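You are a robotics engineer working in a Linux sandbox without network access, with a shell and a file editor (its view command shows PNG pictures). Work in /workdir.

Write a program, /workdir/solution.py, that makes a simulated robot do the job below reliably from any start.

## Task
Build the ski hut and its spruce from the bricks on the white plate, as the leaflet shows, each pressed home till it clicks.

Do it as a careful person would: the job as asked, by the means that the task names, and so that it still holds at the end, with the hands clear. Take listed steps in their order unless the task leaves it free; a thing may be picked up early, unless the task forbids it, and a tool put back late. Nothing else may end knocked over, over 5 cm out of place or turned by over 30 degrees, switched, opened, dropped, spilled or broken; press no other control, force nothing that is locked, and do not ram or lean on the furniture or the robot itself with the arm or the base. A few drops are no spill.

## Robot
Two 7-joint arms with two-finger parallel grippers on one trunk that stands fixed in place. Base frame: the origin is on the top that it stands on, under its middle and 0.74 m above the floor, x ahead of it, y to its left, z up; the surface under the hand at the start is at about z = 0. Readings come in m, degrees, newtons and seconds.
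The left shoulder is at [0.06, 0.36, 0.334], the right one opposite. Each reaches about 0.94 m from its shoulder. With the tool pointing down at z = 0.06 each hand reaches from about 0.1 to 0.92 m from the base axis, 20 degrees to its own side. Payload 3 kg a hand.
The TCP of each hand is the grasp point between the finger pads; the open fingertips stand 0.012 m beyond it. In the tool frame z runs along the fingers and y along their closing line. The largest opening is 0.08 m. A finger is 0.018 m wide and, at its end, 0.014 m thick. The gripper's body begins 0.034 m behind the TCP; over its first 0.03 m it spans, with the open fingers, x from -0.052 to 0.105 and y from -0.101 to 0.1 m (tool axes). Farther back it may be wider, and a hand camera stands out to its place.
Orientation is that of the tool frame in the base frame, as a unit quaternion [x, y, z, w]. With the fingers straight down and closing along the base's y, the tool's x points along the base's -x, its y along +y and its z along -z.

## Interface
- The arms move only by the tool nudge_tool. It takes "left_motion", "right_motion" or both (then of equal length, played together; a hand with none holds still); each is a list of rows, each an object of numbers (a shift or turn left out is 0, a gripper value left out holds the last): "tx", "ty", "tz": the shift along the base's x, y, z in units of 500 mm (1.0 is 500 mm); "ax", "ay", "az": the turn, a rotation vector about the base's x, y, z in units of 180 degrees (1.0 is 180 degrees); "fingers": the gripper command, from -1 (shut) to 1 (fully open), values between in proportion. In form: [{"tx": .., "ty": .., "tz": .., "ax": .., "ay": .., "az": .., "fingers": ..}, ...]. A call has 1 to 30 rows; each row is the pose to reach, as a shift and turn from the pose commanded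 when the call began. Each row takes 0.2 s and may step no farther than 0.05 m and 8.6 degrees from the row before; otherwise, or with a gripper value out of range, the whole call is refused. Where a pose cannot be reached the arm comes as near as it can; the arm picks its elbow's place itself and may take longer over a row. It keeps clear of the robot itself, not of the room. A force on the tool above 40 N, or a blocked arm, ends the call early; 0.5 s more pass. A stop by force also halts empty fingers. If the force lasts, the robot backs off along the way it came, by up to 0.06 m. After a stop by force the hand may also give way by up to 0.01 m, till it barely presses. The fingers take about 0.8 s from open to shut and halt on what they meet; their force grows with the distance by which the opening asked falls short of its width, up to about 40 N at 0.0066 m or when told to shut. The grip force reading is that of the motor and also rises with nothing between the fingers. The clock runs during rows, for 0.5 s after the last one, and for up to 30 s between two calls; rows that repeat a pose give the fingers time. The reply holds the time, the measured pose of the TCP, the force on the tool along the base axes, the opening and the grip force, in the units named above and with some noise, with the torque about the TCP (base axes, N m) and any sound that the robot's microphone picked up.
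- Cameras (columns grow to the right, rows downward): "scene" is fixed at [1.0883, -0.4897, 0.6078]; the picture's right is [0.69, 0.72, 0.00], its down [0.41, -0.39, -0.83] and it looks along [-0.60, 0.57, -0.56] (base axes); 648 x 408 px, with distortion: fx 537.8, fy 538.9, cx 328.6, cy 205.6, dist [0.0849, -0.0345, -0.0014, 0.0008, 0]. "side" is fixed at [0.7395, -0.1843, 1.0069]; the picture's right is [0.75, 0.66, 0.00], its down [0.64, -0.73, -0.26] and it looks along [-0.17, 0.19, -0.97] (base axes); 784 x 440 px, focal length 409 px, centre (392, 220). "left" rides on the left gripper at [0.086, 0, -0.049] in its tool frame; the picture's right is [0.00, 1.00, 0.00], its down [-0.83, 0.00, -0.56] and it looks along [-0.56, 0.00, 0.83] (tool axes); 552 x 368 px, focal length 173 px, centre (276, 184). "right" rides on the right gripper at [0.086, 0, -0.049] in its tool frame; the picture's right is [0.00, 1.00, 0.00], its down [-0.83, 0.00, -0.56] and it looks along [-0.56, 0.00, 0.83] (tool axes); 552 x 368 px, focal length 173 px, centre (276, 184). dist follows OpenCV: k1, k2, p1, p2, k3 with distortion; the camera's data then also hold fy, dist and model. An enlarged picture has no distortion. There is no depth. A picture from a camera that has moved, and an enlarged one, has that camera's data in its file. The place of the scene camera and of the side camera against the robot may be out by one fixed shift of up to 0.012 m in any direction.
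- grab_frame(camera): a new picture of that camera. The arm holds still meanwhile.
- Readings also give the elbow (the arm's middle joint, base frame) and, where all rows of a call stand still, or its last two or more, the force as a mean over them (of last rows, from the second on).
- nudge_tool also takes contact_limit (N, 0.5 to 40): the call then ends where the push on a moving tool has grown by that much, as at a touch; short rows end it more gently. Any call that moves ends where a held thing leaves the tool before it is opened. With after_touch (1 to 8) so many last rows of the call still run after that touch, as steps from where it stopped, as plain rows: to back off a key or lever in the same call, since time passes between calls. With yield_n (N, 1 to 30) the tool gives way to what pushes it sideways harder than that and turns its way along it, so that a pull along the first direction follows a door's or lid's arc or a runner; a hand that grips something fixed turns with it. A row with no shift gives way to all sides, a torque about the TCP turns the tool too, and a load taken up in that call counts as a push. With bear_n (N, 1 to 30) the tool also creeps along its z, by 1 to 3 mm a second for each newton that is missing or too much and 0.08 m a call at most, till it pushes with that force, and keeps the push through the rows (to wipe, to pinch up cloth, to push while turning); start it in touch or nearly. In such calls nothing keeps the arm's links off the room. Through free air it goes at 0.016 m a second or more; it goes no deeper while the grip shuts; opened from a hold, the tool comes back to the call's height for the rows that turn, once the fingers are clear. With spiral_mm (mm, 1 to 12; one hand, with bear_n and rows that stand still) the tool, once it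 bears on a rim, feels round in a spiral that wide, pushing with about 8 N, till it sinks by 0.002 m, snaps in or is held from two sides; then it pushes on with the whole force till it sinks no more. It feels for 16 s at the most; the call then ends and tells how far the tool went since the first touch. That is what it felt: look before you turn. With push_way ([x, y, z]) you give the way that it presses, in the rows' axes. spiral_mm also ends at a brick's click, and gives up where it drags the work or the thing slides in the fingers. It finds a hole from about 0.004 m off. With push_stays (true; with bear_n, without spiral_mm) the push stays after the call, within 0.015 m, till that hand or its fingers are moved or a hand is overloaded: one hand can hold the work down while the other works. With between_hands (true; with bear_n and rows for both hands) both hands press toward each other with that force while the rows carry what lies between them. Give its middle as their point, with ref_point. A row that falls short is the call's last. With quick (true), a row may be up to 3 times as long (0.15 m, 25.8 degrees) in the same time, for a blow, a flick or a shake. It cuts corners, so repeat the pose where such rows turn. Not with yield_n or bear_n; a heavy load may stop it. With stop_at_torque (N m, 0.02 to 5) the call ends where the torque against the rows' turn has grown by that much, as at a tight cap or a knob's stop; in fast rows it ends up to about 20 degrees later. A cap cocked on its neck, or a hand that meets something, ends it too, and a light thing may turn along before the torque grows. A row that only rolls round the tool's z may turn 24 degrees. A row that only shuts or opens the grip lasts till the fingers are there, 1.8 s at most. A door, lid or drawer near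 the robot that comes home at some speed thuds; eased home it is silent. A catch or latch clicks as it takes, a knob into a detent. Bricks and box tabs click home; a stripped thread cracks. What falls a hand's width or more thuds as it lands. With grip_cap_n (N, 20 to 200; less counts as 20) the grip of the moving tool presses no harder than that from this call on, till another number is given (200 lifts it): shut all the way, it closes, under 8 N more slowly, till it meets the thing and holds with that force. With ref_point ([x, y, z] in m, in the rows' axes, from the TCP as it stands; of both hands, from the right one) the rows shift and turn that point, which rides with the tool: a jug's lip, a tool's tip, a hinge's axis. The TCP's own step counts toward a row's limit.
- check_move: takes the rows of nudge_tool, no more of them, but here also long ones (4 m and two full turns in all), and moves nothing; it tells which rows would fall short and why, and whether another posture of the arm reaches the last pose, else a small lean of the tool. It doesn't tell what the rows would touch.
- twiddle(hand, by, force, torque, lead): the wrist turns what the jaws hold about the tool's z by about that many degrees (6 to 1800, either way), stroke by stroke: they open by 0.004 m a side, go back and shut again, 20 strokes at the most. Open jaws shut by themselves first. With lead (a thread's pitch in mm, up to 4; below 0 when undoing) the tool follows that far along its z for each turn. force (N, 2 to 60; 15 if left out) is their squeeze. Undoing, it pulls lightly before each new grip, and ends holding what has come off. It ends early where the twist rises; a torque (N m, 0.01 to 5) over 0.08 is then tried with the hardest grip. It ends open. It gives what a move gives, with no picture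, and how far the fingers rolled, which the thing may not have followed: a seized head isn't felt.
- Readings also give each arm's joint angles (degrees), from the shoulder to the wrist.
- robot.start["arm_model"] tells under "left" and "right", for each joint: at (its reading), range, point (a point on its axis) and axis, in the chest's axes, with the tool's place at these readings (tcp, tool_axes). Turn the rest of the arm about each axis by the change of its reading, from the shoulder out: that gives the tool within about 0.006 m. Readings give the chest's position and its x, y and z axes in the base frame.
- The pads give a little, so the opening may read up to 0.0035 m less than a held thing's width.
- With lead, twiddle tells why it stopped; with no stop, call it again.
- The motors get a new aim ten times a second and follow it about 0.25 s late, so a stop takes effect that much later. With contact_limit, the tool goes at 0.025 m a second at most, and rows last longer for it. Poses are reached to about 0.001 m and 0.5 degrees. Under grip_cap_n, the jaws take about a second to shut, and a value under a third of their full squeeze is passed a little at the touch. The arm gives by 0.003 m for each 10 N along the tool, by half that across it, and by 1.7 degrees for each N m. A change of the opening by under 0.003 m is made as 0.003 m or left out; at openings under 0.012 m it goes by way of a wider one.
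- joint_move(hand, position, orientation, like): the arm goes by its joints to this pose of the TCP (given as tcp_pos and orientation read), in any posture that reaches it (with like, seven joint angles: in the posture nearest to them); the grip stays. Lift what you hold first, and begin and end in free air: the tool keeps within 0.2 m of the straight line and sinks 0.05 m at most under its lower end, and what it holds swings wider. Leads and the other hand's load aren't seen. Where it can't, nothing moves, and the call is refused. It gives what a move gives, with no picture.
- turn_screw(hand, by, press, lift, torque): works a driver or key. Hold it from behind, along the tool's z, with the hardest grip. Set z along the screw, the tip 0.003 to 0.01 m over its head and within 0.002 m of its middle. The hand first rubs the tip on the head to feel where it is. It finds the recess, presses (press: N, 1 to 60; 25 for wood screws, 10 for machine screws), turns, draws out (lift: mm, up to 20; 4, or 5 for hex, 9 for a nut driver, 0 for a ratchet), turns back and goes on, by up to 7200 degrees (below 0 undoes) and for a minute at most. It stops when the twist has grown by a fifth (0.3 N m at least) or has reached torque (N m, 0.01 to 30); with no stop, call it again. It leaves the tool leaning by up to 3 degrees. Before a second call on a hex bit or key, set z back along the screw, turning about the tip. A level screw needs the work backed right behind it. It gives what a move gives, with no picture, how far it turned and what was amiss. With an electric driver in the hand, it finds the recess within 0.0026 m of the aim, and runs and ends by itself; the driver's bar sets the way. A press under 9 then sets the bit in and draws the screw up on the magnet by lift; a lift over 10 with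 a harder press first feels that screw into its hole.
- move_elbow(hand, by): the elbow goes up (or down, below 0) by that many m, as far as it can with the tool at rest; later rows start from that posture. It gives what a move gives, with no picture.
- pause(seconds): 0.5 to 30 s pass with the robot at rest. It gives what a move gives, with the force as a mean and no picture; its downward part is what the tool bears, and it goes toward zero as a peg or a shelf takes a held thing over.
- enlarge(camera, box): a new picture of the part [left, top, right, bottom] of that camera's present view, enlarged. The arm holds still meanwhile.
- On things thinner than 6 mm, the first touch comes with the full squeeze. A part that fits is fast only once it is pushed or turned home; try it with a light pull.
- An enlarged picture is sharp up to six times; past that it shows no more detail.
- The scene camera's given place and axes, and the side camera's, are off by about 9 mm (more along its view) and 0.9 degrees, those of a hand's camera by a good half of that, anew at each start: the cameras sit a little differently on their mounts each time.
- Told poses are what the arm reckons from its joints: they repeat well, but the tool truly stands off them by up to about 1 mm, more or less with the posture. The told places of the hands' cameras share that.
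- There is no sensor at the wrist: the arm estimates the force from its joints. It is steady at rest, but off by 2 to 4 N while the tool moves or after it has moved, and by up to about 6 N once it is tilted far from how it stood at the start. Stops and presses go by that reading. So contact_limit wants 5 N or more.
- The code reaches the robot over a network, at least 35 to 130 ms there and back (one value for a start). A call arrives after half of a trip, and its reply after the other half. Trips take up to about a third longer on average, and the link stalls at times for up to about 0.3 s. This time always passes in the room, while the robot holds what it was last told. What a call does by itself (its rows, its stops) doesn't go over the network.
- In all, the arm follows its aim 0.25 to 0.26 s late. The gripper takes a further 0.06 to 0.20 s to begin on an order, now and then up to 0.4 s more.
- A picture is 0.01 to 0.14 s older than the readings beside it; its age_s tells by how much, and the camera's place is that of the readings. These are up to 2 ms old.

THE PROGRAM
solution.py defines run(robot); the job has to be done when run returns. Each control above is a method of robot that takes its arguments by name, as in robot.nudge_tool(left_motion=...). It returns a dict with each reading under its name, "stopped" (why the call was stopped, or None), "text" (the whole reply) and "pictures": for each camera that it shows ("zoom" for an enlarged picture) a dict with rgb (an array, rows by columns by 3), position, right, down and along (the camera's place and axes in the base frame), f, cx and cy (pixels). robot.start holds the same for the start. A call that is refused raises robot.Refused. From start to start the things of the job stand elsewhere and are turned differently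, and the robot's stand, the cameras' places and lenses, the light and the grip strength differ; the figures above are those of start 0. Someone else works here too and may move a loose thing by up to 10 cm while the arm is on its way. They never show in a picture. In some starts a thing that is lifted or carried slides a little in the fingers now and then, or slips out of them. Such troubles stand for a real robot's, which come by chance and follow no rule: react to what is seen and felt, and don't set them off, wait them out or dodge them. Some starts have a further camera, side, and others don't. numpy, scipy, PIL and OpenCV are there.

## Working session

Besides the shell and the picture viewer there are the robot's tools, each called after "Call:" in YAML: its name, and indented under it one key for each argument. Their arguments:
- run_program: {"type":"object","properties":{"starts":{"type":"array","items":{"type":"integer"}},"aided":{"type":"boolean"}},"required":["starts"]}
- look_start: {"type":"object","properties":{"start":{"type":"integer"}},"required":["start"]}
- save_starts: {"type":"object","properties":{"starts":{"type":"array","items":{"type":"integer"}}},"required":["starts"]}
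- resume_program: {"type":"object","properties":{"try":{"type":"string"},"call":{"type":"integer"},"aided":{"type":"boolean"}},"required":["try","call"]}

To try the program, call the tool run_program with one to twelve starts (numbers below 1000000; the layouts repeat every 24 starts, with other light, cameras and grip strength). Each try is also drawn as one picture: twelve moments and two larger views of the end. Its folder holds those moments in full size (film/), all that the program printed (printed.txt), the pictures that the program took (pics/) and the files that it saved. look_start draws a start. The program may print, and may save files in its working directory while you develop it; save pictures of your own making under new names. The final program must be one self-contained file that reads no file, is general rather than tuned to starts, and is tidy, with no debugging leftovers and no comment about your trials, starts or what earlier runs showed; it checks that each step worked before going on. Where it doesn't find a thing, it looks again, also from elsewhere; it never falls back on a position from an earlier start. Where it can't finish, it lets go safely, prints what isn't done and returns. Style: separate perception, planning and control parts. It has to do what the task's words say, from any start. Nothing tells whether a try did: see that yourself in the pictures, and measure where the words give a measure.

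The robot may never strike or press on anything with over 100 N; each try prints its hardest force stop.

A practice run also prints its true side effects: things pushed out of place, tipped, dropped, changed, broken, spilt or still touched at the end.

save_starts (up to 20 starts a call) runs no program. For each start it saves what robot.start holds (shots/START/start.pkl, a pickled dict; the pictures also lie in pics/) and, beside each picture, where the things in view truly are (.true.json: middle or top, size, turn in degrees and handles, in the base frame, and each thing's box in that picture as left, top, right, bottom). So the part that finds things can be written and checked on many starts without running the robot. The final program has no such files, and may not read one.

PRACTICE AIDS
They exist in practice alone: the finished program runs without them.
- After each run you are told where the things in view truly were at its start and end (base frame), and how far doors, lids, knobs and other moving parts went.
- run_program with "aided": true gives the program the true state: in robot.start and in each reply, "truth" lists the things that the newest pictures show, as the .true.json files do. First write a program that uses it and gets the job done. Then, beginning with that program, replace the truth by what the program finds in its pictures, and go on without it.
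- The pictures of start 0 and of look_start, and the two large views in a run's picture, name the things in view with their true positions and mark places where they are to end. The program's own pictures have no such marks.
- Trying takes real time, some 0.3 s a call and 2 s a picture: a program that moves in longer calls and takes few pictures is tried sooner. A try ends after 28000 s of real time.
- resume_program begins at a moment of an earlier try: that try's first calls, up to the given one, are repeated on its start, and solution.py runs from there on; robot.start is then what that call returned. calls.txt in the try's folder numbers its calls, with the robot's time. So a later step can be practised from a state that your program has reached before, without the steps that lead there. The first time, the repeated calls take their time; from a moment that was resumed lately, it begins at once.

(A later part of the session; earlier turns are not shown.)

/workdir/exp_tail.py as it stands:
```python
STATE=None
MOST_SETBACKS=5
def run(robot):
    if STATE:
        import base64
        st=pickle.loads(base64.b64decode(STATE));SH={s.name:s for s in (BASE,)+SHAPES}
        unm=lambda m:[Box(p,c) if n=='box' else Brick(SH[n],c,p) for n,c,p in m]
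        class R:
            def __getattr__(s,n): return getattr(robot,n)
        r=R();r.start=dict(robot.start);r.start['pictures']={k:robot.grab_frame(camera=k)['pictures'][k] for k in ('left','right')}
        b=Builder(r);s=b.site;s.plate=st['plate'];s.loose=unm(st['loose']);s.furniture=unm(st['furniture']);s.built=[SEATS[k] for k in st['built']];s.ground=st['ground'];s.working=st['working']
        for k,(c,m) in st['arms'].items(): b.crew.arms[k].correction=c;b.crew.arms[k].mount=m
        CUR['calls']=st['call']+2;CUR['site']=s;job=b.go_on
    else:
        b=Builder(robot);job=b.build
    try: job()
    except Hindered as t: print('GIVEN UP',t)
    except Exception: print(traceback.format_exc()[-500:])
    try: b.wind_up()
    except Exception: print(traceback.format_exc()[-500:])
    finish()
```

Call:
run_program:
  starts: [0,1,2,3,4,5]
  aided: true

```text
start 0: the program ran to its end; ended at 666 s after 607 calls; force stops 0; side effects: none; picture: runs/016_start0/film.png
truly, at the start (base frame, m): white base plate middle [0.539, 0.055, 0.005], turned -178.0 degrees; brown two-by-four brick middle [0.79, 0.116, 0.012], turned -4.0 degrees; brown two-by-two brick middle [0.662, 0.057, 0.012], turned -3.0 degrees; yellow two-by-two brick middle [0.391, 0.074, 0.012], turned 158.0 degrees; brown two-by-four brick middle [0.159, 0.202, 0.012], turned -146.0 degrees; brown two-by-four brick middle [0.676, 0.114, 0.012], turned -164.0 degrees; red two-by-two sloped brick middle [0.533, -0.11, 0.012], turned 96.0 degrees; red two-by-two sloped brick middle [0.238, 0.07, 0.012], turned -172.0 degrees; red two-by-two sloped brick middle [0.545, 0.149, 0.012], turned -83.0 degrees; red two-by-two sloped brick middle [0.658, 0.184, 0.012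], turned 139.0 degrees; grey two-by-two brick middle [0.711, -0.135, 0.012], turned 147.0 degrees; white two-by-two building plate middle [0.634, -0.051, 0.005], turned -12.0 degrees; brown round brick middle [0.789, -0.054, 0.012], turned 108.0 degrees; green two-by-four brick middle [0.352, -0.034, 0.012], turned 174.0 degrees; green two-by-two sloped brick middle [0.182, -0.053, 0.012], turned -77.0 degrees; green two-by-two sloped brick middle [0.531, -0.043, 0.012], turned 50.0 degrees
truly, at the end (base frame, m): white base plate middle [0.546, 0.054, 0.005], turned -178.0 degrees; brown two-by-four brick middle [0.579, 0.04, 0.018], turned 2.0 degrees; brown two-by-two brick middle [0.594, 0.072, 0.018], turned 2.0 degrees; yellow two-by-two brick middle [0.562, 0.071, 0.018], turned -178.0 degrees; brown two-by-four brick middle [0.562, 0.055, 0.037], turned -88.0 degrees; brown two-by-four brick middle [0.594, 0.056, 0.037], turned -88.0 degrees; red two-by-two sloped brick middle [0.563, 0.039, 0.057], turned -178.0 degrees; red two-by-two sloped brick middle [0.595, 0.04, 0.057], turned 2.0 degrees; red two-by-two sloped brick middle [0.562, 0.071, 0.057], turned -178.0 degrees; red two-by-two sloped brick middle [0.594, 0.072, 0.057], turned 2.0 degrees; grey two-by-two brick middle [0.579, 0.04, 0.076], turned -178.0 degrees; white two-by-two building plate middle [0.578, 0.072, 0.07], turned 2.0 degrees; brown round brick middle [0.498, 0.053, 0.018], turned 92.0 degrees; green two-by-four brick middle [0.499, 0.053, 0.037], turned 92.0 degrees; green two-by-two sloped brick middle [0.499, 0.037, 0.057], turned -88.0 degrees; green two-by-two sloped brick middle [0.498, 0.069, 0.057], turned 92.0 degrees
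Setback: the yellow 2x2 isn't where it was.
The hut and the spruce are built; every brick is home.
real 999 s, cpu 73 s, 177 views

start 1: the program ran to its end; ended at 156 s after 118 calls; force stops 0; side effects: hut is still touched; picture: runs/016_start1/film.png
truly, at the start (base frame, m): white base plate middle [0.554, 0.019, 0.005], turned -61.0 degrees; brown two-by-four brick middle [0.888, 0.101, 0.012], turned 55.0 degrees; brown two-by-two brick middle [0.509, 0.146, 0.012], turned 27.0 degrees; yellow two-by-two brick middle [0.211, -0.187, 0.012], turned 142.0 degrees; brown two-by-four brick middle [0.176, 0.05, 0.012], turned 95.0 degrees; brown two-by-four brick middle [0.795, -0.008, 0.012], turned -175.0 degrees; red two-by-two sloped brick middle [0.411, 0.15, 0.012], turned -99.0 degrees; red two-by-two sloped brick middle [0.361, 0.123, 0.012], turned -177.0 degrees; red two-by-two sloped brick middle [0.372, -0.179, 0.012], turned 146.0 degrees; red two-by-two sloped brick middle [0.476, -0.112, 0.012], turned 37.0 degrees; grey two-by-two brick middle [0.633, -0.152, 0.012], turned -72.0 degrees; white two-by-two building plate middle [0.605, 0.137, 0.005], turned 83.0 degrees; brown round brick middle [0.705, 0.055, 0.012], turned -103.0 degrees; green two-by-four brick middle [0.121, 0.213, 0.012], turned 57.0 degrees; green two-by-two sloped brick middle [0.285, 0.107, 0.012], turned -178.0 degrees; green two-by-two sloped brick middle [0.137, -0.04, 0.012], turned -146.0 degrees
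truly, at the end (base frame, m): white base plate middle [0.368, -0.465, 0.4], turned 180.0 degrees; brown two-by-four brick middle [0.888, 0.101, 0.012], turned 55.0 degrees; brown two-by-two brick middle [0.509, 0.146, 0.012], turned 27.0 degrees; yellow two-by-two brick middle [0.211, -0.187, 0.012], turned 142.0 degrees; brown two-by-four brick middle [0.4, -0.481, 0.413], turned 0.0 degrees; brown two-by-four brick middle [0.795, -0.008, 0.012], turned -175.0 degrees; red two-by-two sloped brick middle [0.411, 0.15, 0.012], turned -99.0 degrees; red two-by-two sloped brick middle [0.361, 0.123, 0.012], turned -177.0 degrees; red two-by-two sloped brick middle [0.372, -0.179, 0.012], turned 146.0 degrees; red two-by-two sloped brick middle [0.476, -0.112, 0.012], turned 37.0 degrees; grey two-by-two brick middle [0.633, -0.152, 0.012], turned -72.0 degrees; white two-by-two building plate middle [0.605, 0.137, 0.005], turned 83.0 degrees; brown round brick middle [0.705, 0.055, 0.012], turned -103.0 degrees; green two-by-four brick middle [0.121, 0.213, 0.012], turned 57.0 degrees; green two-by-two sloped brick middle [0.285, 0.107, 0.012], turned -178.0 degrees; green two-by-two sloped brick middle [0.137, -0.04, 0.012], turned -146.0 degrees
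Setback: the plate isn't where it was.
Setback: the spot for the brick isn't free.
Setback: the spot for the brick isn't free.
Setback: the spot for the brick isn't free.
Setback: the spot for the brick isn't free.
GIVEN UP the brown 2x4 can't be brought home
While winding up: the spot for the brick isn't free.
While winding up: the spot for the brick isn't free.
Not built in: brown 2x4, brown 2x2, yellow 2x2, brown 2x4, brown 2x4, red slope, red slope, red slope, red slope, white flat 2x2, grey 2x2, brown round, green 2x4, green slope, green slope, green 2x2.
real 186 s, cpu 20 s, 51 views

start 2: the program ran to its end; ended at 652 s after 596 calls; force stops 0; side effects: none; picture: runs/016_start2/film.png
truly, at the start (base frame, m): white base plate middle [0.507, 0.014, 0.005], turned 174.0 degrees; brown two-by-four brick middle [0.713, 0.11, 0.012], turned 170.0 degrees; brown two-by-two brick middle [0.706, 0.014, 0.012], turned 141.0 degrees; yellow two-by-two brick middle [0.313, 0.071, 0.012], turned -84.0 degrees; brown two-by-four brick middle [0.046, 0.136, 0.012], turned 118.0 degrees; brown two-by-four brick middle [0.585, 0.112, 0.012], turned 9.0 degrees; red two-by-two sloped brick middle [0.292, -0.217, 0.012], turned -161.0 degrees; red two-by-two sloped brick middle [0.261, -0.103, 0.012], turned -16.0 degrees; red two-by-two sloped brick middle [0.395, -0.023, 0.012], turned 81.0 degrees; red two-by-two sloped brick middle [0.499, -0.121, 0.012], turned -159.0 degrees; grey two-by-two brick middle [0.665, -0.071, 0.012], turned 72.0 degrees; white two-by-two building plate middle [0.646, 0.018, 0.005], turned 23.0 degrees; brown round brick middle [0.505, 0.12, 0.012], turned -32.0 degrees; green two-by-four brick middle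 [0.142, 0.091, 0.012], turned -58.0 degrees; green two-by-two sloped brick middle [0.231, 0.199, 0.012], turned -60.0 degrees; green two-by-two sloped brick middle [0.378, 0.132, 0.012], turned -170.0 degrees
truly, at the end (base frame, m): white base plate middle [0.509, 0.01, 0.005], turned 173.0 degrees; brown two-by-four brick middle [0.493, 0.012, 0.037], turned 83.0 degrees; brown two-by-two brick middle [0.46, -0.001, 0.018], turned 173.0 degrees; yellow two-by-two brick middle [0.491, -0.004, 0.018], turned -97.0 degrees; brown two-by-four brick middle [0.462, 0.015, 0.037], turned 83.0 degrees; brown two-by-four brick middle [0.479, 0.029, 0.018], turned -7.0 degrees; red two-by-two sloped brick middle [0.464, 0.031, 0.057], turned 173.0 degrees; red two-by-two sloped brick middle [0.495, 0.027, 0.057], turned -7.0 degrees; red two-by-two sloped brick middle [0.492, -0.004, 0.057], turned -7.0 degrees; red two-by-two sloped brick middle [0.46, -0.001, 0.057], turned 173.0 degrees; grey two-by-two brick middle [0.48, 0.029, 0.076], turned 83.0 degrees; white two-by-two building plate middle [0.476, -0.002, 0.069], turned -7.0 degrees; brown round brick middle [0.557, 0.004, 0.018], turned -97.0 degrees; green two-by-four brick middle [0.557, 0.004, 0.037], turned -97.0 degrees; green two-by-two sloped brick middle [0.559, 0.02, 0.056], turned 83.0 degrees; green two-by-two sloped brick middle [0.555, -0.012, 0.057], turned -97.0 degrees
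The hut and the spruce are built; every brick is home.
real 1001 s, cpu 79 s, 183 views

start 3: the program ran to its end; ended at 1550 s after 1508 calls; force stops 0; side effects: none; picture: runs/016_start3/film.png
truly, at the start (base frame, m): white base plate middle [0.604, 0.043, 0.005], turned 96.0 degrees; brown two-by-four brick middle [0.497, 0.058, 0.012], turned -124.0 degrees; brown two-by-two brick middle [0.83, 0.044, 0.012], turned -40.0 degrees; yellow two-by-two brick middle [0.254, 0.068, 0.012], turned 58.0 degrees; brown two-by-four brick middle [0.257, -0.185, 0.012], turned -78.0 degrees; brown two-by-four brick middle [0.833, 0.179, 0.012], turned -82.0 degrees; red two-by-two sloped brick middle [0.155, -0.021, 0.012], turned -180.0 degrees; red two-by-two sloped brick middle [0.409, 0.14, 0.012], turned 81.0 degrees; red two-by-two sloped brick middle [0.515, -0.121, 0.012], turned -11.0 degrees; red two-by-two sloped brick middle [0.428, -0.095, 0.012], turned 27.0 degrees; grey two-by-two brick middle [0.57, -0.149, 0.012], turned 11.0 degrees; white two-by-two building plate middle [0.854, -0.02, 0.005], turned -98.0 degrees; brown round brick middle [0.777, -0.113, 0.012], turned 180.0 degrees; green two-by-four brick middle [0.225, 0.274, 0.012], turned 62.0 degrees; green two-by-two sloped brick middle [0.231, -0.075, 0.012], turned -52.0 degrees; green two-by-two sloped brick middle [0.158, 0.131, 0.012], turned -148.0 degrees
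truly, at the end (base frame, m): white base plate middle [0.611, 0.045, 0.005], turned 95.0 degrees; brown two-by-four brick middle [0.624, 0.078, 0.018], turned -85.0 degrees; brown two-by-two brick middle [0.591, 0.091, 0.018], turned -85.0 degrees; yellow two-by-two brick middle [0.594, 0.059, 0.018], turned 95.0 degrees; brown two-by-four brick middle [0.61, 0.061, 0.037], turned 5.0 degrees; brown two-by-four brick middle [0.607, 0.092, 0.037], turned -175.0 degrees; red two-by-two sloped brick middle [0.594, 0.059, 0.057], turned -85.0 degrees; red two-by-two sloped brick middle [0.591, 0.091, 0.057], turned 95.0 degrees; red two-by-two sloped brick middle [0.626, 0.062, 0.057], turned -85.0 degrees; red two-by-two sloped brick middle [0.623, 0.094, 0.057], turned 95.0 degrees; grey two-by-two brick middle [0.625, 0.078, 0.076], turned 5.0 degrees; white two-by-two building plate middle [0.593, 0.075, 0.069], turned -85.0 degrees; brown round brick middle [0.615, -0.003, 0.018], turned -175.0 degrees; green two-by-four brick middle [0.225, 0.274, 0.012], turned 62.0 degrees; green two-by-two sloped brick middle [0.231, -0.075, 0.012], turned -52.0 degrees; green two-by-two sloped brick middle [0.158, 0.131, 0.012], turned -148.0 degrees
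Setback: the green 2x4 isn't where it was.
Setback: the right arm fell short by 40 mm.
Setback: the right arm fell short by 38 mm.
Setback: the right arm fell short by 44 mm.
Setback: the right arm fell short by 43 mm.
GIVEN UP the green 2x4 can't be brought home
Not built in: green 2x4, green slope, green slope, green 2x2.
real 2105 s, cpu 324 s, 910 views

start 4: the program ran to its end; ended at 1999 s after 2101 calls; force stops 0; side effects: none; picture: runs/016_start4/film.png
truly, at the start (base frame, m): white base plate middle [0.482, -0.052, 0.005], turned 79.0 degrees; brown two-by-four brick middle [0.801, 0.188, 0.012], turned 86.0 degrees; brown two-by-two brick middle [0.737, 0.183, 0.012], turned -131.0 degrees; yellow two-by-two brick middle [0.234, -0.035, 0.012], turned -28.0 degrees; brown two-by-four brick middle [0.357, 0.072, 0.012], turned -127.0 degrees; brown two-by-four brick middle [0.772, -0.178, 0.012], turned -100.0 degrees; red two-by-two sloped brick middle [0.362, -0.148, 0.012], turned -154.0 degrees; red two-by-two sloped brick middle [0.051, -0.081, 0.012], turned 16.0 degrees; red two-by-two sloped brick middle [0.236, 0.123, 0.012], turned -71.0 degrees; red two-by-two sloped brick middle [0.754, 0.034, 0.012], turned 141.0 degrees; grey two-by-two brick middle [0.863, -0.114, 0.012], turned -142.0 degrees; white two-by-two building plate middle [0.623, -0.049, 0.005], turned -100.0 degrees; brown round brick middle [0.834, 0.01, 0.012], turned -32.0 degrees; green two-by-four brick middle [0.445, 0.076, 0.012], turned -5.0 degrees; green two-by-two sloped brick middle [0.332, 0.178, 0.012], turned -40.0 degrees; green two-by-two sloped brick middle [0.167, 0.262, 0.012], turned -131.0 degrees
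truly, at the end (base frame, m): white base plate middle [0.488, -0.053, 0.005], turned 78.0 degrees; brown two-by-four brick middle [0.469, -0.065, 0.037], turned 168.0 degrees; brown two-by-two brick middle [0.493, -0.103, 0.018], turned -102.0 degrees; yellow two-by-two brick middle [0.5, -0.072, 0.018], turned -12.0 degrees; brown two-by-four brick middle [0.478, -0.1, 0.037], turned 168.0 degrees; brown two-by-four brick middle [0.465, -0.081, 0.018], turned -102.0 degrees; red two-by-two sloped brick middle [0.469, -0.065, 0.057], turned 78.0 degrees; red two-by-two sloped brick middle [0.493, -0.103, 0.057], turned -102.0 degrees; red two-by-two sloped brick middle [0.462, -0.097, 0.057], turned -102.0 degrees; red two-by-two sloped brick middle [0.5, -0.072, 0.056], turned 78.0 degrees; grey two-by-two brick middle [0.863, -0.114, 0.012], turned -142.0 degrees; white two-by-two building plate middle [0.497, -0.088, 0.069], turned -102.0 degrees; brown round brick middle [0.834, 0.01, 0.012], turned -32.0 degrees; green two-by-four brick middle [0.445, 0.076, 0.012], turned -5.0 degrees; green two-by-two sloped brick middle [0.332, 0.178, 0.012], turned -40.0 degrees; green two-by-two sloped brick middle [0.167, 0.262, 0.012], turned -131.0 degrees
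Setback: the brown 2x4 isn't where it was.
Setback: the brown 2x2 isn't where it was.
Setback: the plate isn't where it was.
Setback: the plate isn't where it was.
Setback: there is no room round the red slope.
Setback: no way is found to bring the grey 2x2 to its place.
Setback: no way is found to bring the grey 2x2 to its place.
Setback: no way is found to bring the grey 2x2 to its place.
Setback: no way is found to bring the grey 2x2 to its place.
Setback: no way is found to bring the grey 2x2 to its place.
GIVEN UP the grey 2x2 can't be brought home
Not built in: grey 2x2, brown round, green 2x4, green slope, green slope, green 2x2.
real 2743 s, cpu 471 s, 1355 views

start 5: the program ran to its end; ended at 617 s after 579 calls; force stops 1, the hardest at 40 N; side effects: none; picture: runs/016_start5/film.png
truly, at the start (base frame, m): white base plate middle [0.438, 0.075, 0.005], turned 2.0 degrees; brown two-by-four brick middle [0.656, -0.219, 0.012], turned 55.0 degrees; brown two-by-two brick middle [0.595, 0.113, 0.012], turned -146.0 degrees; yellow two-by-two brick middle [0.212, -0.092, 0.012], turned 164.0 degrees; brown two-by-four brick middle [0.216, -0.001, 0.012], turned 51.0 degrees; brown two-by-four brick middle [0.803, -0.01, 0.012], turned -119.0 degrees; red two-by-two sloped brick middle [0.413, -0.022, 0.012], turned 111.0 degrees; red two-by-two sloped brick middle [0.299, 0.049, 0.012], turned -130.0 degrees; red two-by-two sloped brick middle [0.551, 0.167, 0.012], turned -4.0 degrees; red two-by-two sloped brick middle [0.475, -0.044, 0.012], turned -25.0 degrees; grey two-by-two brick middle [0.613, 0.18, 0.012], turned -135.0 degrees; white two-by-two building plate middle [0.701, 0.007, 0.005], turned 176.0 degrees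; brown round brick middle [0.571, 0.033, 0.012], turned 174.0 degrees; green two-by-four brick middle [0.116, -0.053, 0.012], turned 46.0 degrees; green two-by-two sloped brick middle [0.213, 0.281, 0.012], turned 50.0 degrees; green two-by-two sloped brick middle [0.246, 0.17, 0.012], turned -151.0 degrees
truly, at the end (base frame, m): white base plate middle [0.44, 0.076, 0.005], turned 3.0 degrees; brown two-by-four brick middle [0.424, 0.075, 0.037], turned 93.0 degrees; brown two-by-two brick middle [0.392, 0.058, 0.018], turned -177.0 degrees; yellow two-by-two brick middle [0.424, 0.059, 0.018], turned -177.0 degrees; brown two-by-four brick middle [0.407, 0.09, 0.018], turned 3.0 degrees; brown two-by-four brick middle [0.392, 0.074, 0.037], turned -87.0 degrees; red two-by-two sloped brick middle [0.393, 0.057, 0.057], turned -177.0 degrees; red two-by-two sloped brick middle [0.391, 0.089, 0.057], turned -177.0 degrees; red two-by-two sloped brick middle [0.456, 0.083, 0.027], turned 3.0 degrees; red two-by-two sloped brick middle [0.423, 0.091, 0.057], turned 3.0 degrees; grey two-by-two brick middle [0.613, 0.18, 0.012], turned -135.0 degrees; white two-by-two building plate middle [0.701, 0.007, 0.005], turned 176.0 degrees; brown round brick middle [0.571, 0.033, 0.012], turned 174.0 degrees; green two-by-four brick middle [0.116, -0.053, 0.012], turned 46.0 degrees; green two-by-two sloped brick middle [0.213, 0.281, 0.012], turned 50.0 degrees; green two-by-two sloped brick middle [0.246, 0.17, 0.012], turned -151.0 degrees
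Setback: the left arm was stopped: stopped in row 5 (left hand): the held thing left the tool; the commanded pose is now the measured one.
Setback: no way is found to bring the red slope to its place.
Setback: no way is found to bring the red slope to its place.
Setback: no way is found to bring the red slope to its place.
GIVEN UP the red slope can't be brought home
Not built in: red slope, white flat 2x2, grey 2x2, brown round, green 2x4, green slope, green slope, green 2x2.
real 876 s, cpu 104 s, 271 views
```

```bash
cd /workdir
ls -la --time-style=full-iso runs/016_start*/notes.txt | awk '{print $7,$9}'; awk '/STATE 0/{f=1} f' runs/016_start1/notes.txt | cut -c1-150 | head -75
```

```text
18:01:39.513389427 runs/016_start0/notes.txt
17:47:52.211231988 runs/016_start1/notes.txt
18:01:30.090559439 runs/016_start2/notes.txt
18:19:53.658800131 runs/016_start3/notes.txt
18:30:43.380056134 runs/016_start4/notes.txt
17:59:22.222115600 runs/016_start5/notes.txt
  86.6 v37 STATE 0 call 65
  86.6 v37 PLAN brown 2x4 [0.175 0.049] right seat 0 grasp (0.00 -0.00 19.60 | 180.00 0.00 -0.00)   room 27 3 cpu 0.5
  96.8 v37 travel left [0.4  0.48 0.42] 0 q [11, -40, -24, 139, -15, 78, -5] want [-19, -36, 0, 140, 0, 76, -19]
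 101.7 v37 travel right [0.175 0.049 0.08 ] 96 q [50, 12, 22, 151, -14, 18, -11] want [74, 11, 0, 151, 0, 18, -21]
 101.7 v39 locate brown 2x4 1 (175.46 49.36 -0.47 | -0.00 0.03 -84.49) q 0.90 (0.88 0.92)
 105.5 v39 fingers 0 0.0308 32.8 (175.20 49.90 19.80 | -179.92 0.08 -84.49)
 109.8 v39 travel right [0.552 0.054 0.059] 119 q [25, 40, 16, 104, -17, 38, -68] want [40, 39, 0, 105, 0, 36, -79]
 109.8 v40   held brown 2x4 (-0.42 0.36 19.94 | 179.90 -0.01 0.06) q 0.79
 109.8 v40 locate white base plate 1 (553.24 18.91 -0.01 | -0.08 0.07 -61.28) q 0.87 (0.78 0.96)
 109.8 v40 sound [0.97 0.14 0.04 0.85 0.01 0.01 0.86 0.07 0.05]
 109.8 v40     off seat (-0.93 -0.29 32.88 | -0.14 -0.14 0.40)
 112.3 v41   held brown 2x4 (-0.18 0.41 19.78 | 179.71 -0.08 0.05) q 0.86
 112.3 v41 locate white base plate 1 (553.26 18.90 -0.08 | -0.10 0.07 -61.26) q 0.91 (0.81 1.00)
 112.3 v41 sound [1.   0.37 0.08 0.96 0.15 0.01 0.84 0.02 0.1 ]
 112.3 v41     off seat (2.20 2.21 9.30 | -0.27 -0.18 -0.12)
 114.0 v42   held brown 2x4 (-0.25 0.56 19.84 | 179.64 -0.15 -0.01) q 0.82
 114.0 v42 locate white base plate 1 (553.29 18.60 0.04 | -0.12 0.06 -61.31) q 0.90 (0.83 0.97)
 114.0 v42 sound [1.   0.31 0.05 0.94 0.01 0.06 0.9  0.12 0.06]
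 114.0 v42     off seat (-0.92 0.18 6.22 | -0.15 0.01 0.30)
 115.6 v43   held brown 2x4 (-0.27 0.47 19.93 | 179.62 -0.14 0.01) q 0.85
 115.6 v43 locate white base plate 1 (553.27 18.75 -0.20 | -0.09 0.07 -61.30) q 0.89 (0.81 0.97)
 115.6 v43 sound [0.95 0.25 0.03 0.94 0.   0.02 0.89 0.12 0.06]
 115.6 v43     off seat (0.37 0.04 6.26 | -0.17 0.01 -0.05)
 117.1 v43 press [ 0.   0.  -4.2] [ 0.5  0.  -2.3] [ 0.3 -0.   0. ] [-1.7 -2.2  3.8]
 118.0 v43 press [-0.5  0.  -6.2] [ 0.5  0.1 -2.2] [ 0.1 -0.1  0. ] [-0.8 -2.7  9. ]
 119.0 v43 press [-1.  -0.1 -8.2] [ 0.6  0.2 -2.3] [0.2 0.  0.2] [-1.8 -3.1 11.6]
 120.0 v43 press [ -1.6  -0.3 -10.2] [ 0.6  0.2 -2.3] [ 0.3 -0.   0. ] [-2.1 -3.2 15.8]
 120.9 v43 press [ -2.2  -0.5 -12.2] [ 0.6  0.5 -2.4] [ 0.1 -0.2  0. ] [-0.7 -1.6 18. ]
 121.9 v43 press [ -2.8  -1.  -14.2] [-0.3  0.8 -5.4] [-0.3 -0.5 -0. ] [-0.8 -1.  17.2]
 122.8 v43 !! nudge_tool None ['heard: click']
 122.8 v43 press [ -2.5  -1.8 -16.2] [-0.1  0.7 -6.4] [-0.4 -0.  -0.1] [-0.2  0.8 17.8]
 123.6 v43 BIAS
 123.6 v44   held brown 2x4 (-0.78 0.46 19.63 | 179.65 -0.70 -0.05) q 0.86
 123.6 v44 locate white base plate 1 (553.51 19.05 0.12 | -0.08 0.10 -61.35) q 0.93 (0.86 1.00)
 123.6 v44 sound [0.94 0.5  0.05 1.   0.15 0.05 0.89 0.16 0.09]
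 123.6 v44 HINDERED the plate isn't where it was
 127.0 v44 travel right [0.42 0.06 0.08] 119 q [30, 27, 19, 126, -19, 30, -56] want [49, 25, 0, 126, -2, 28, -68]
 127.0 v45 HINDERED the spot for the brick isn't free
 130.6 v45 travel right [0.42 0.06 0.08] 164 q [33, 26, 16, 126, -15, 29, -104] want [49, 25, 0, 127, -1, 28, -114]
 130.6 v46 HINDERED the spot for the brick isn't free
 134.8 v46 travel right [0.42 0.06 0.08] -151 q [38, 26, 11, 127, -10, 27, -152] want [49, 25, 0, 127, 0, 27, -160]
 134.8 v47 HINDERED the spot for the brick isn't free
 145.6 v47 travel right [0.42 0.06 0.08] -61 q [71, 27, -20, 125, 20, 31, 96] want [49, 25, 0, 126, 2, 29, 109]
 145.6 v48 HINDERED the spot for the brick isn't free
 145.6 v48 HINDERED the brown 2x4 can't be brought home
 148.2 v48 travel right [0.42 0.06 0.08] -16 q [62, 26, -12, 126, 11, 30, 58] want [49, 25, 0, 126, 1, 29, 65]
 148.2 v49 HINDERED the spot for the brick isn't free
 151.0 v49 travel right [0.42 0.06 0.08] 28 q [53, 25, -3, 126, 3, 29, 19] want [49, 25, 0, 126, 0, 30, 22]
 151.0 v50 HINDERED the spot for the brick isn't free
 156.1 v50 travel right [ 0.4  -0.48  0.42] 0 q [3, -38, -18, 140, -11, 78, -9] want [-19, -36, 0, 140, 0, 76, -19]
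```

```bash
cd /workdir && ls && wc -l src/*.py dev_log.py exp_tail.py && cat build.sh
```

```text
build.sh
dev.py
dev_log.py
dv.py
exp_tail.py
geo.py
lib0.py
mont.py
nt.sh
pics
resume.py
runs
shots
solution.py
src
start0
t_blob.py
t_dbg.py
t_dims.py
t_ov.py
t_plan.py
t_room.py
tr.py
v
   125 src/a_head.py
   170 src/b_parts.py
   258 src/c1_view.py
   124 src/c2_room.py
   196 src/c3_bricks.py
   142 src/d_kin.py
   359 src/e_plan.py
    67 src/f_site.py
   136 src/g_arm.py
   189 src/h_job.py
   166 src/i_build.py
    93 src/j_run.py
    99 dev_log.py
    21 exp_tail.py
  2145 total
cd /workdir; cat src/*.py dev_log.py exp_tail.py > solution.py; python -c "import solution"
```

```bash
cd /workdir && cat src/a_head.py src/b_parts.py
```

```text
"""Builds the ski hut and its spruce on the white plate, brick by brick, as the leaflet shows.

Perception fits wire models of the bricks to the hand cameras' pictures, planning chooses arms,
grasps and paths that keep clear of the room, and control carries them out and checks each step.
Lengths are in metres, angles in radians; poses are 4x4 matrices in the base frame.
"""
import copy
import itertools
import math
from dataclasses import dataclass

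import cv2
import numpy as np
from scipy import ndimage
from scipy.optimize import least_squares
from scipy.spatial.transform import Rotation

MM = 0.001
DEG = math.pi / 180


# ======================================================================================
# Geometry
# ======================================================================================

def pose(position=(0, 0, 0), rotvec=(0, 0, 0)):
    matrix = np.eye(4)
    matrix[:3, :3] = cv2.Rodrigues(np.array(rotvec, float))[0]
    matrix[:3, 3] = position
    return matrix


def flat_pose(x, y, yaw, z=0.0):
    return pose((x, y, z), (0, 0, yaw))


def invert(matrix):
    result = np.eye(4)
    result[:3, :3] = matrix[:3, :3].T
    result[:3, 3] = -matrix[:3, :3].T @ matrix[:3, 3]
    return result


def apply(matrix, points):
    return np.asarray(points, float) @ matrix[:3, :3].T + matrix[:3, 3]


def rotvec_of(matrix):
    return Rotation.from_matrix(matrix[..., :3, :3]).as_rotvec()


def yaw_of(matrix):
    return math.atan2(matrix[1, 0], matrix[0, 0])


def levelled(matrix, z=0.0):
    return flat_pose(*matrix[:2, 3], yaw_of(matrix), z)


def gap(a, b):
    """Distance and angle between two poses."""
    return np.linalg.norm(a[:3, 3] - b[:3, 3]), np.linalg.norm(rotvec_of(invert(a) @ b))


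def shifted(matrix, shift):
    return pose(shift) @ matrix


def raised(matrix, height):
    return shifted(matrix, (0, 0, height))


def unit(vectors):
    vectors = np.asarray(vectors, float)
    return vectors / np.maximum(np.linalg.norm(vectors, axis=-1, keepdims=True), 1e-12)


def grid(*axes):
    return np.stack(np.meshgrid(*axes, indexing="ij"), -1).reshape(-1, len(axes))


FINGERS_DOWN = pose(rotvec=(0, math.pi, 0))


@dataclass
class Box:
    """A block given by the pose of its middle and its half sizes."""
    pose: np.ndarray
    half: np.ndarray

    @classmethod
    def between(cls, low, high, frame=np.eye(4)):
        low, high = np.array(low, float), np.array(high, float)
        return cls(frame @ pose((low + high) / 2), (high - low) / 2)

    def moved(self, frame):
        return Box(frame @ self.pose, self.half)

    def distance(self, points):
        """Signed distance of the points from the block."""
        excess = np.abs((points - self.pose[:3, 3]) @ self.pose[:3, :3]) - self.half
        return np.linalg.norm(np.maximum(excess, 0), axis=-1) + np.minimum(excess.max(-1), 0)

    def hides(self, eye, points):
        """Whether the block lies between the eye and each of the points."""
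        start = (eye - self.pose[:3, 3]) @ self.pose[:3, :3]
        way = (points - eye) @ self.pose[:3, :3]
        way = np.where(np.abs(way) < 1e-12, 1e-12, way)
        a, b = (-self.half - start) / way, (self.half - start) / way
        enter, leave = np.minimum(a, b).max(-1), np.maximum(a, b).min(-1)
        return (enter < leave) & (enter < 1) & (leave > 0)

    def corners(self):
        return apply(self.pose, grid(*[(-h, h) for h in self.half]))


class Post(Box):
    """The upright cylinder that fills a block."""

    def distance(self, points):
        local = points - self.pose[:3, 3]
        excess = np.stack([np.hypot(local[..., 0], local[..., 1]), np.abs(local[..., 2])], -1) - self.half[1:]
        return np.linalg.norm(np.maximum(excess, 0), axis=-1) + np.minimum(excess.max(-1), 0)


# ======================================================================================
# The bricks and the leaflet's steps
# ======================================================================================

PITCH = 16 * MM
BRICK_HEIGHT, PLATE_HEIGHT, LIP_HEIGHT = 19.2 * MM, 6.4 * MM, 7.0 * MM
STUD_HEIGHT, STUD_RADIUS, STUD_BORE = 4.1 * MM, 4.65 * MM, 2.82 * MM
PLAY = 0.25 * MM            # by how much a brick's wall stands inside its grid cell
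SKIN = 0.2 * MM             # how deep a line of sight must cut into a solid to be blocked


class Shape:
    """A kind of brick. Its frame sits in the middle of its underside; a slope falls toward +x."""

    def __init__(self, name, length, width, height, turns):
        self.name, self.height, self.turns = name, height, turns
        self.half = np.array([length, width]) * PITCH / 2 - PLAY
        self.block = Box.between((*-self.half, 0), (*self.half, height))
        self.bulk = Box.between((*-self.half, 0), (*self.half, height + STUD_HEIGHT))
        self.studs = grid((np.arange(length) - (length - 1) / 2) * PITCH,
                          (np.arange(width) - (width - 1) / 2) * PITCH, [height])
        x, y = self.half
        profile = [(-x, 0), (x, 0), (x, height), (-x, height)]
        if name == "slope":
            profile[2:3] = [(x, LIP_HEIGHT), (0, height)]
            self.studs = self.studs[self.studs[:, 0] < 0]
        sides = list(zip(profile, profile[1:] + profile[:1]))
        self.edges = [((a, s, b), (c, s, d)) for (a, b), (c, d) in sides for s in (-y, y)]
        self.edges += [((a, -y, b), (a, y, b)) for a, b in profile]
        normals = [unit((d - b, 0, a - c)) for (a, b), (c, d) in sides] + [(0, 1, 0), (0, -1, 0)]
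        if name == "round":
            rim = np.arange(24) * 15 * DEG
            normals = [(math.cos(a), math.sin(a), 0) for a in rim] + [(0, 0, 1), (0, 0, -1)]
            self.corners = np.array([(x * math.cos(a), x * math.sin(a), z) for a in rim for z in (0, height)])
            self.edges = []
        else:
            self.corners = np.array([(a, s, b) for a, b in profile for s in (-y, y)])
        self.normals = np.array(normals, float)
        self.offsets = (self.corners @ self.normals.T).max(0)
        self.crown = self._crown()

    def _crown(self):
        """Points all over the upper side, studs included: what a hand from above would meet."""
        points = grid(*[np.linspace(-h, h, 2 * round(h / (6 * MM)) + 1) for h in self.half], [self.height])
        if self.name == "slope":
            points[:, 2] -= np.maximum(points[:, 0], 0) / self.half[0] * (self.height - LIP_HEIGHT)
        if self.name == "round":
            points[:, :2] /= np.maximum(1, np.linalg.norm(points[:, :2], axis=1, keepdims=True) / self.half[0])
        rim = np.array([(1, 0, 0), (0, 1, 0), (-1, 0, 0), (0, -1, 0)]) * STUD_RADIUS + (0, 0, STUD_HEIGHT)
        return np.concatenate([points, (self.studs[:, None] + rim).reshape(-1, 3)])

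    def alike(self, frame):
        """The poses in which a brick of this shape looks as it does in `frame`."""
        return [frame @ flat_pose(0, 0, 2 * math.pi * k / self.turns) for k in range(self.turns)]

    def wire(self, eye, spacing):
        """Points on the edges as seen from the eye, their directions, and which are on studs."""
        pieces = [line(a, b, spacing) for a, b in self.edges]
        if self.name == "round":
            pieces += [circle((0, 0, z), self.half[0], spacing) for z in (0, self.height)]
            pieces += flanks((0, 0, 0), self.half[0], self.height, eye, spacing)
        on_body = sum(len(points) for points, _ in pieces)
        rings = [circle((0, 0, z), radius, spacing) for z, radius in
                 ((STUD_HEIGHT, STUD_RADIUS), (STUD_HEIGHT, STUD_BORE), (0, STUD_RADIUS))]
        for stud in self.studs:
            pieces += [(points + stud, ways) for points, ways in rings]
            pieces += flanks(stud, STUD_RADIUS, STUD_HEIGHT, eye, spacing)
        points, ways = (np.concatenate(column) for column in zip(*pieces))
        return points, ways, np.arange(len(points)) >= on_body

    def hides(self, eye, points):
        """Whether the body or a stud lies between the eye and each point (all in the brick's frame)."""
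        way = points - eye
        hidden = np.zeros(len(points), bool)
        near = np.flatnonzero(self.bulk.hides(eye, points))
        way = way[near]
        rate = way @ self.normals.T
        rate = np.where(np.abs(rate) < 1e-12, 1e-12, rate)
        cut = (self.offsets - SKIN - self.normals @ eye) / rate
        enter, leave = np.where(rate < 0, cut, 0).max(1), np.where(rate > 0, cut, 1).min(1)
        blocked = enter < leave
        rise = np.where(np.abs(way[:, 2]) < 1e-12, 1e-12, way[:, 2])
        cuts = (self.height + np.array([[0], [STUD_HEIGHT - SKIN]]) - eye[2]) / rise
        first, last = np.maximum(cuts.min(0), 0), np.minimum(cuts.max(0), 1)
        towards = self.studs[:, :2] - eye[:2]
        square = np.maximum((way[:, :2] ** 2).sum(1), 1e-12)[:, None]
        along = way[:, :2] @ towards.T
        closest = np.clip(along / square, first[:, None], last[:, None])
        miss = (towards ** 2).sum(1) - 2 * closest * along + closest ** 2 * square
        hidden[near] = blocked | ((first < last) & (miss < (STUD_RADIUS - SKIN) ** 2).any(1))
        return hidden


def line(a, b, spacing):
    a, b = np.array(a, float), np.array(b, float)
    count = max(1, round(np.linalg.norm(b - a) / spacing))
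    return a + ((np.arange(count) + 0.5) / count)[:, None] * (b - a), np.tile(unit(b - a), (count, 1))


def circle(centre, radius, spacing):
    count = 4 * max(1, round(math.pi * radius / spacing / 2))
    angles = (np.arange(count) + 0.5) * 2 * math.pi / count
    cos, sin, zero = np.cos(angles), np.sin(angles), np.zeros(count)
    return centre + radius * np.stack([cos, sin, zero], 1), np.stack([-sin, cos, zero], 1)


def flanks(foot, radius, height, eye, spacing):
    """The two outline edges of an upright cylinder."""
    dx, dy = eye[0] - foot[0], eye[1] - foot[1]
    spread = math.acos(min(1.0, radius / max(math.hypot(dx, dy), 1e-9)))
    feet = [np.add(foot, (radius * math.cos(a), radius * math.sin(a), 0))
            for a in (math.atan2(dy, dx) - spread, math.atan2(dy, dx) + spread)]
    return [line(a, a + (0, 0, height), spacing) for a in feet]


BASE = Shape("base plate", 8, 6, PLATE_HEIGHT, turns=2)
LONG = Shape("2x4", 4, 2, BRICK_HEIGHT, turns=2)
SQUARE = Shape("2x2", 2, 2, BRICK_HEIGHT, turns=4)
SLOPE = Shape("slope", 2, 2, BRICK_HEIGHT, turns=1)
ROUND = Shape("round", 2, 2, BRICK_HEIGHT, turns=4)
FLAT = Shape("flat 2x2", 2, 2, PLATE_HEIGHT, turns=4)
SHAPES = (LONG, SQUARE, SLOPE, ROUND, FLAT)


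@dataclass(eq=False)
class Brick:
    shape: Shape
    colour: str
    pose: np.ndarray

    def __str__(self):
        return f"{self.colour} {self.shape.name}"

    def like(self, other):
        return self.shape is other.shape and self.colour == other.colour

    def moved(self, frame):
        return Brick(self.shape, self.colour, frame @ self.pose)

    @property
    def bulk(self):
        return self.shape.bulk.moved(self.pose)


def alone(brick):
    """A model that holds just this brick, in its own frame."""
    return [Brick(brick.shape, brick.colour, np.eye(4))]


def seat(shape, colour, x, y, layer, turn=0):
    """A brick at its place on the plate: x and y in studs from the plate's middle, turn in degrees."""
    return Brick(shape, colour, flat_pose(x * PITCH, y * PITCH, turn * DEG, PLATE_HEIGHT + layer * BRICK_HEIGHT))


STEPS = {                   # by the leaflet's numbers; step 1 is the plate itself
    2: [seat(LONG, "brown", -2, 1, 0)],
    3: [seat(SQUARE, "brown", -3, -1, 0), seat(SQUARE, "yellow", -1, -1, 0)],
    4: [seat(LONG, "brown", -3, 0, 1, 90), seat(LONG, "brown", -1, 0, 1, 90)],
    5: [seat(SLOPE, "red", -3, 1, 2, 180), seat(SLOPE, "red", -1, 1, 2)],
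    6: [seat(SLOPE, "red", -3, -1, 2, 180), seat(SLOPE, "red", -1, -1, 2)],
    7: [seat(FLAT, "white", -2, -1, 3), seat(SQUARE, "grey", -2, 1, 3)],
    8: [seat(ROUND, "brown", 3, 0, 0)],
    9: [seat(LONG, "green", 3, 0, 1, 90)],
    10: [seat(SLOPE, "green", 3, -1, 2, -90), seat(SLOPE, "green", 3, 1, 2, 90)],
    11: [seat(SQUARE, "green", 3, 0, 3)],
}
SEATS = [brick for step in STEPS.values() for brick in step]
PLATE = Brick(BASE, "white", np.eye(4))
```

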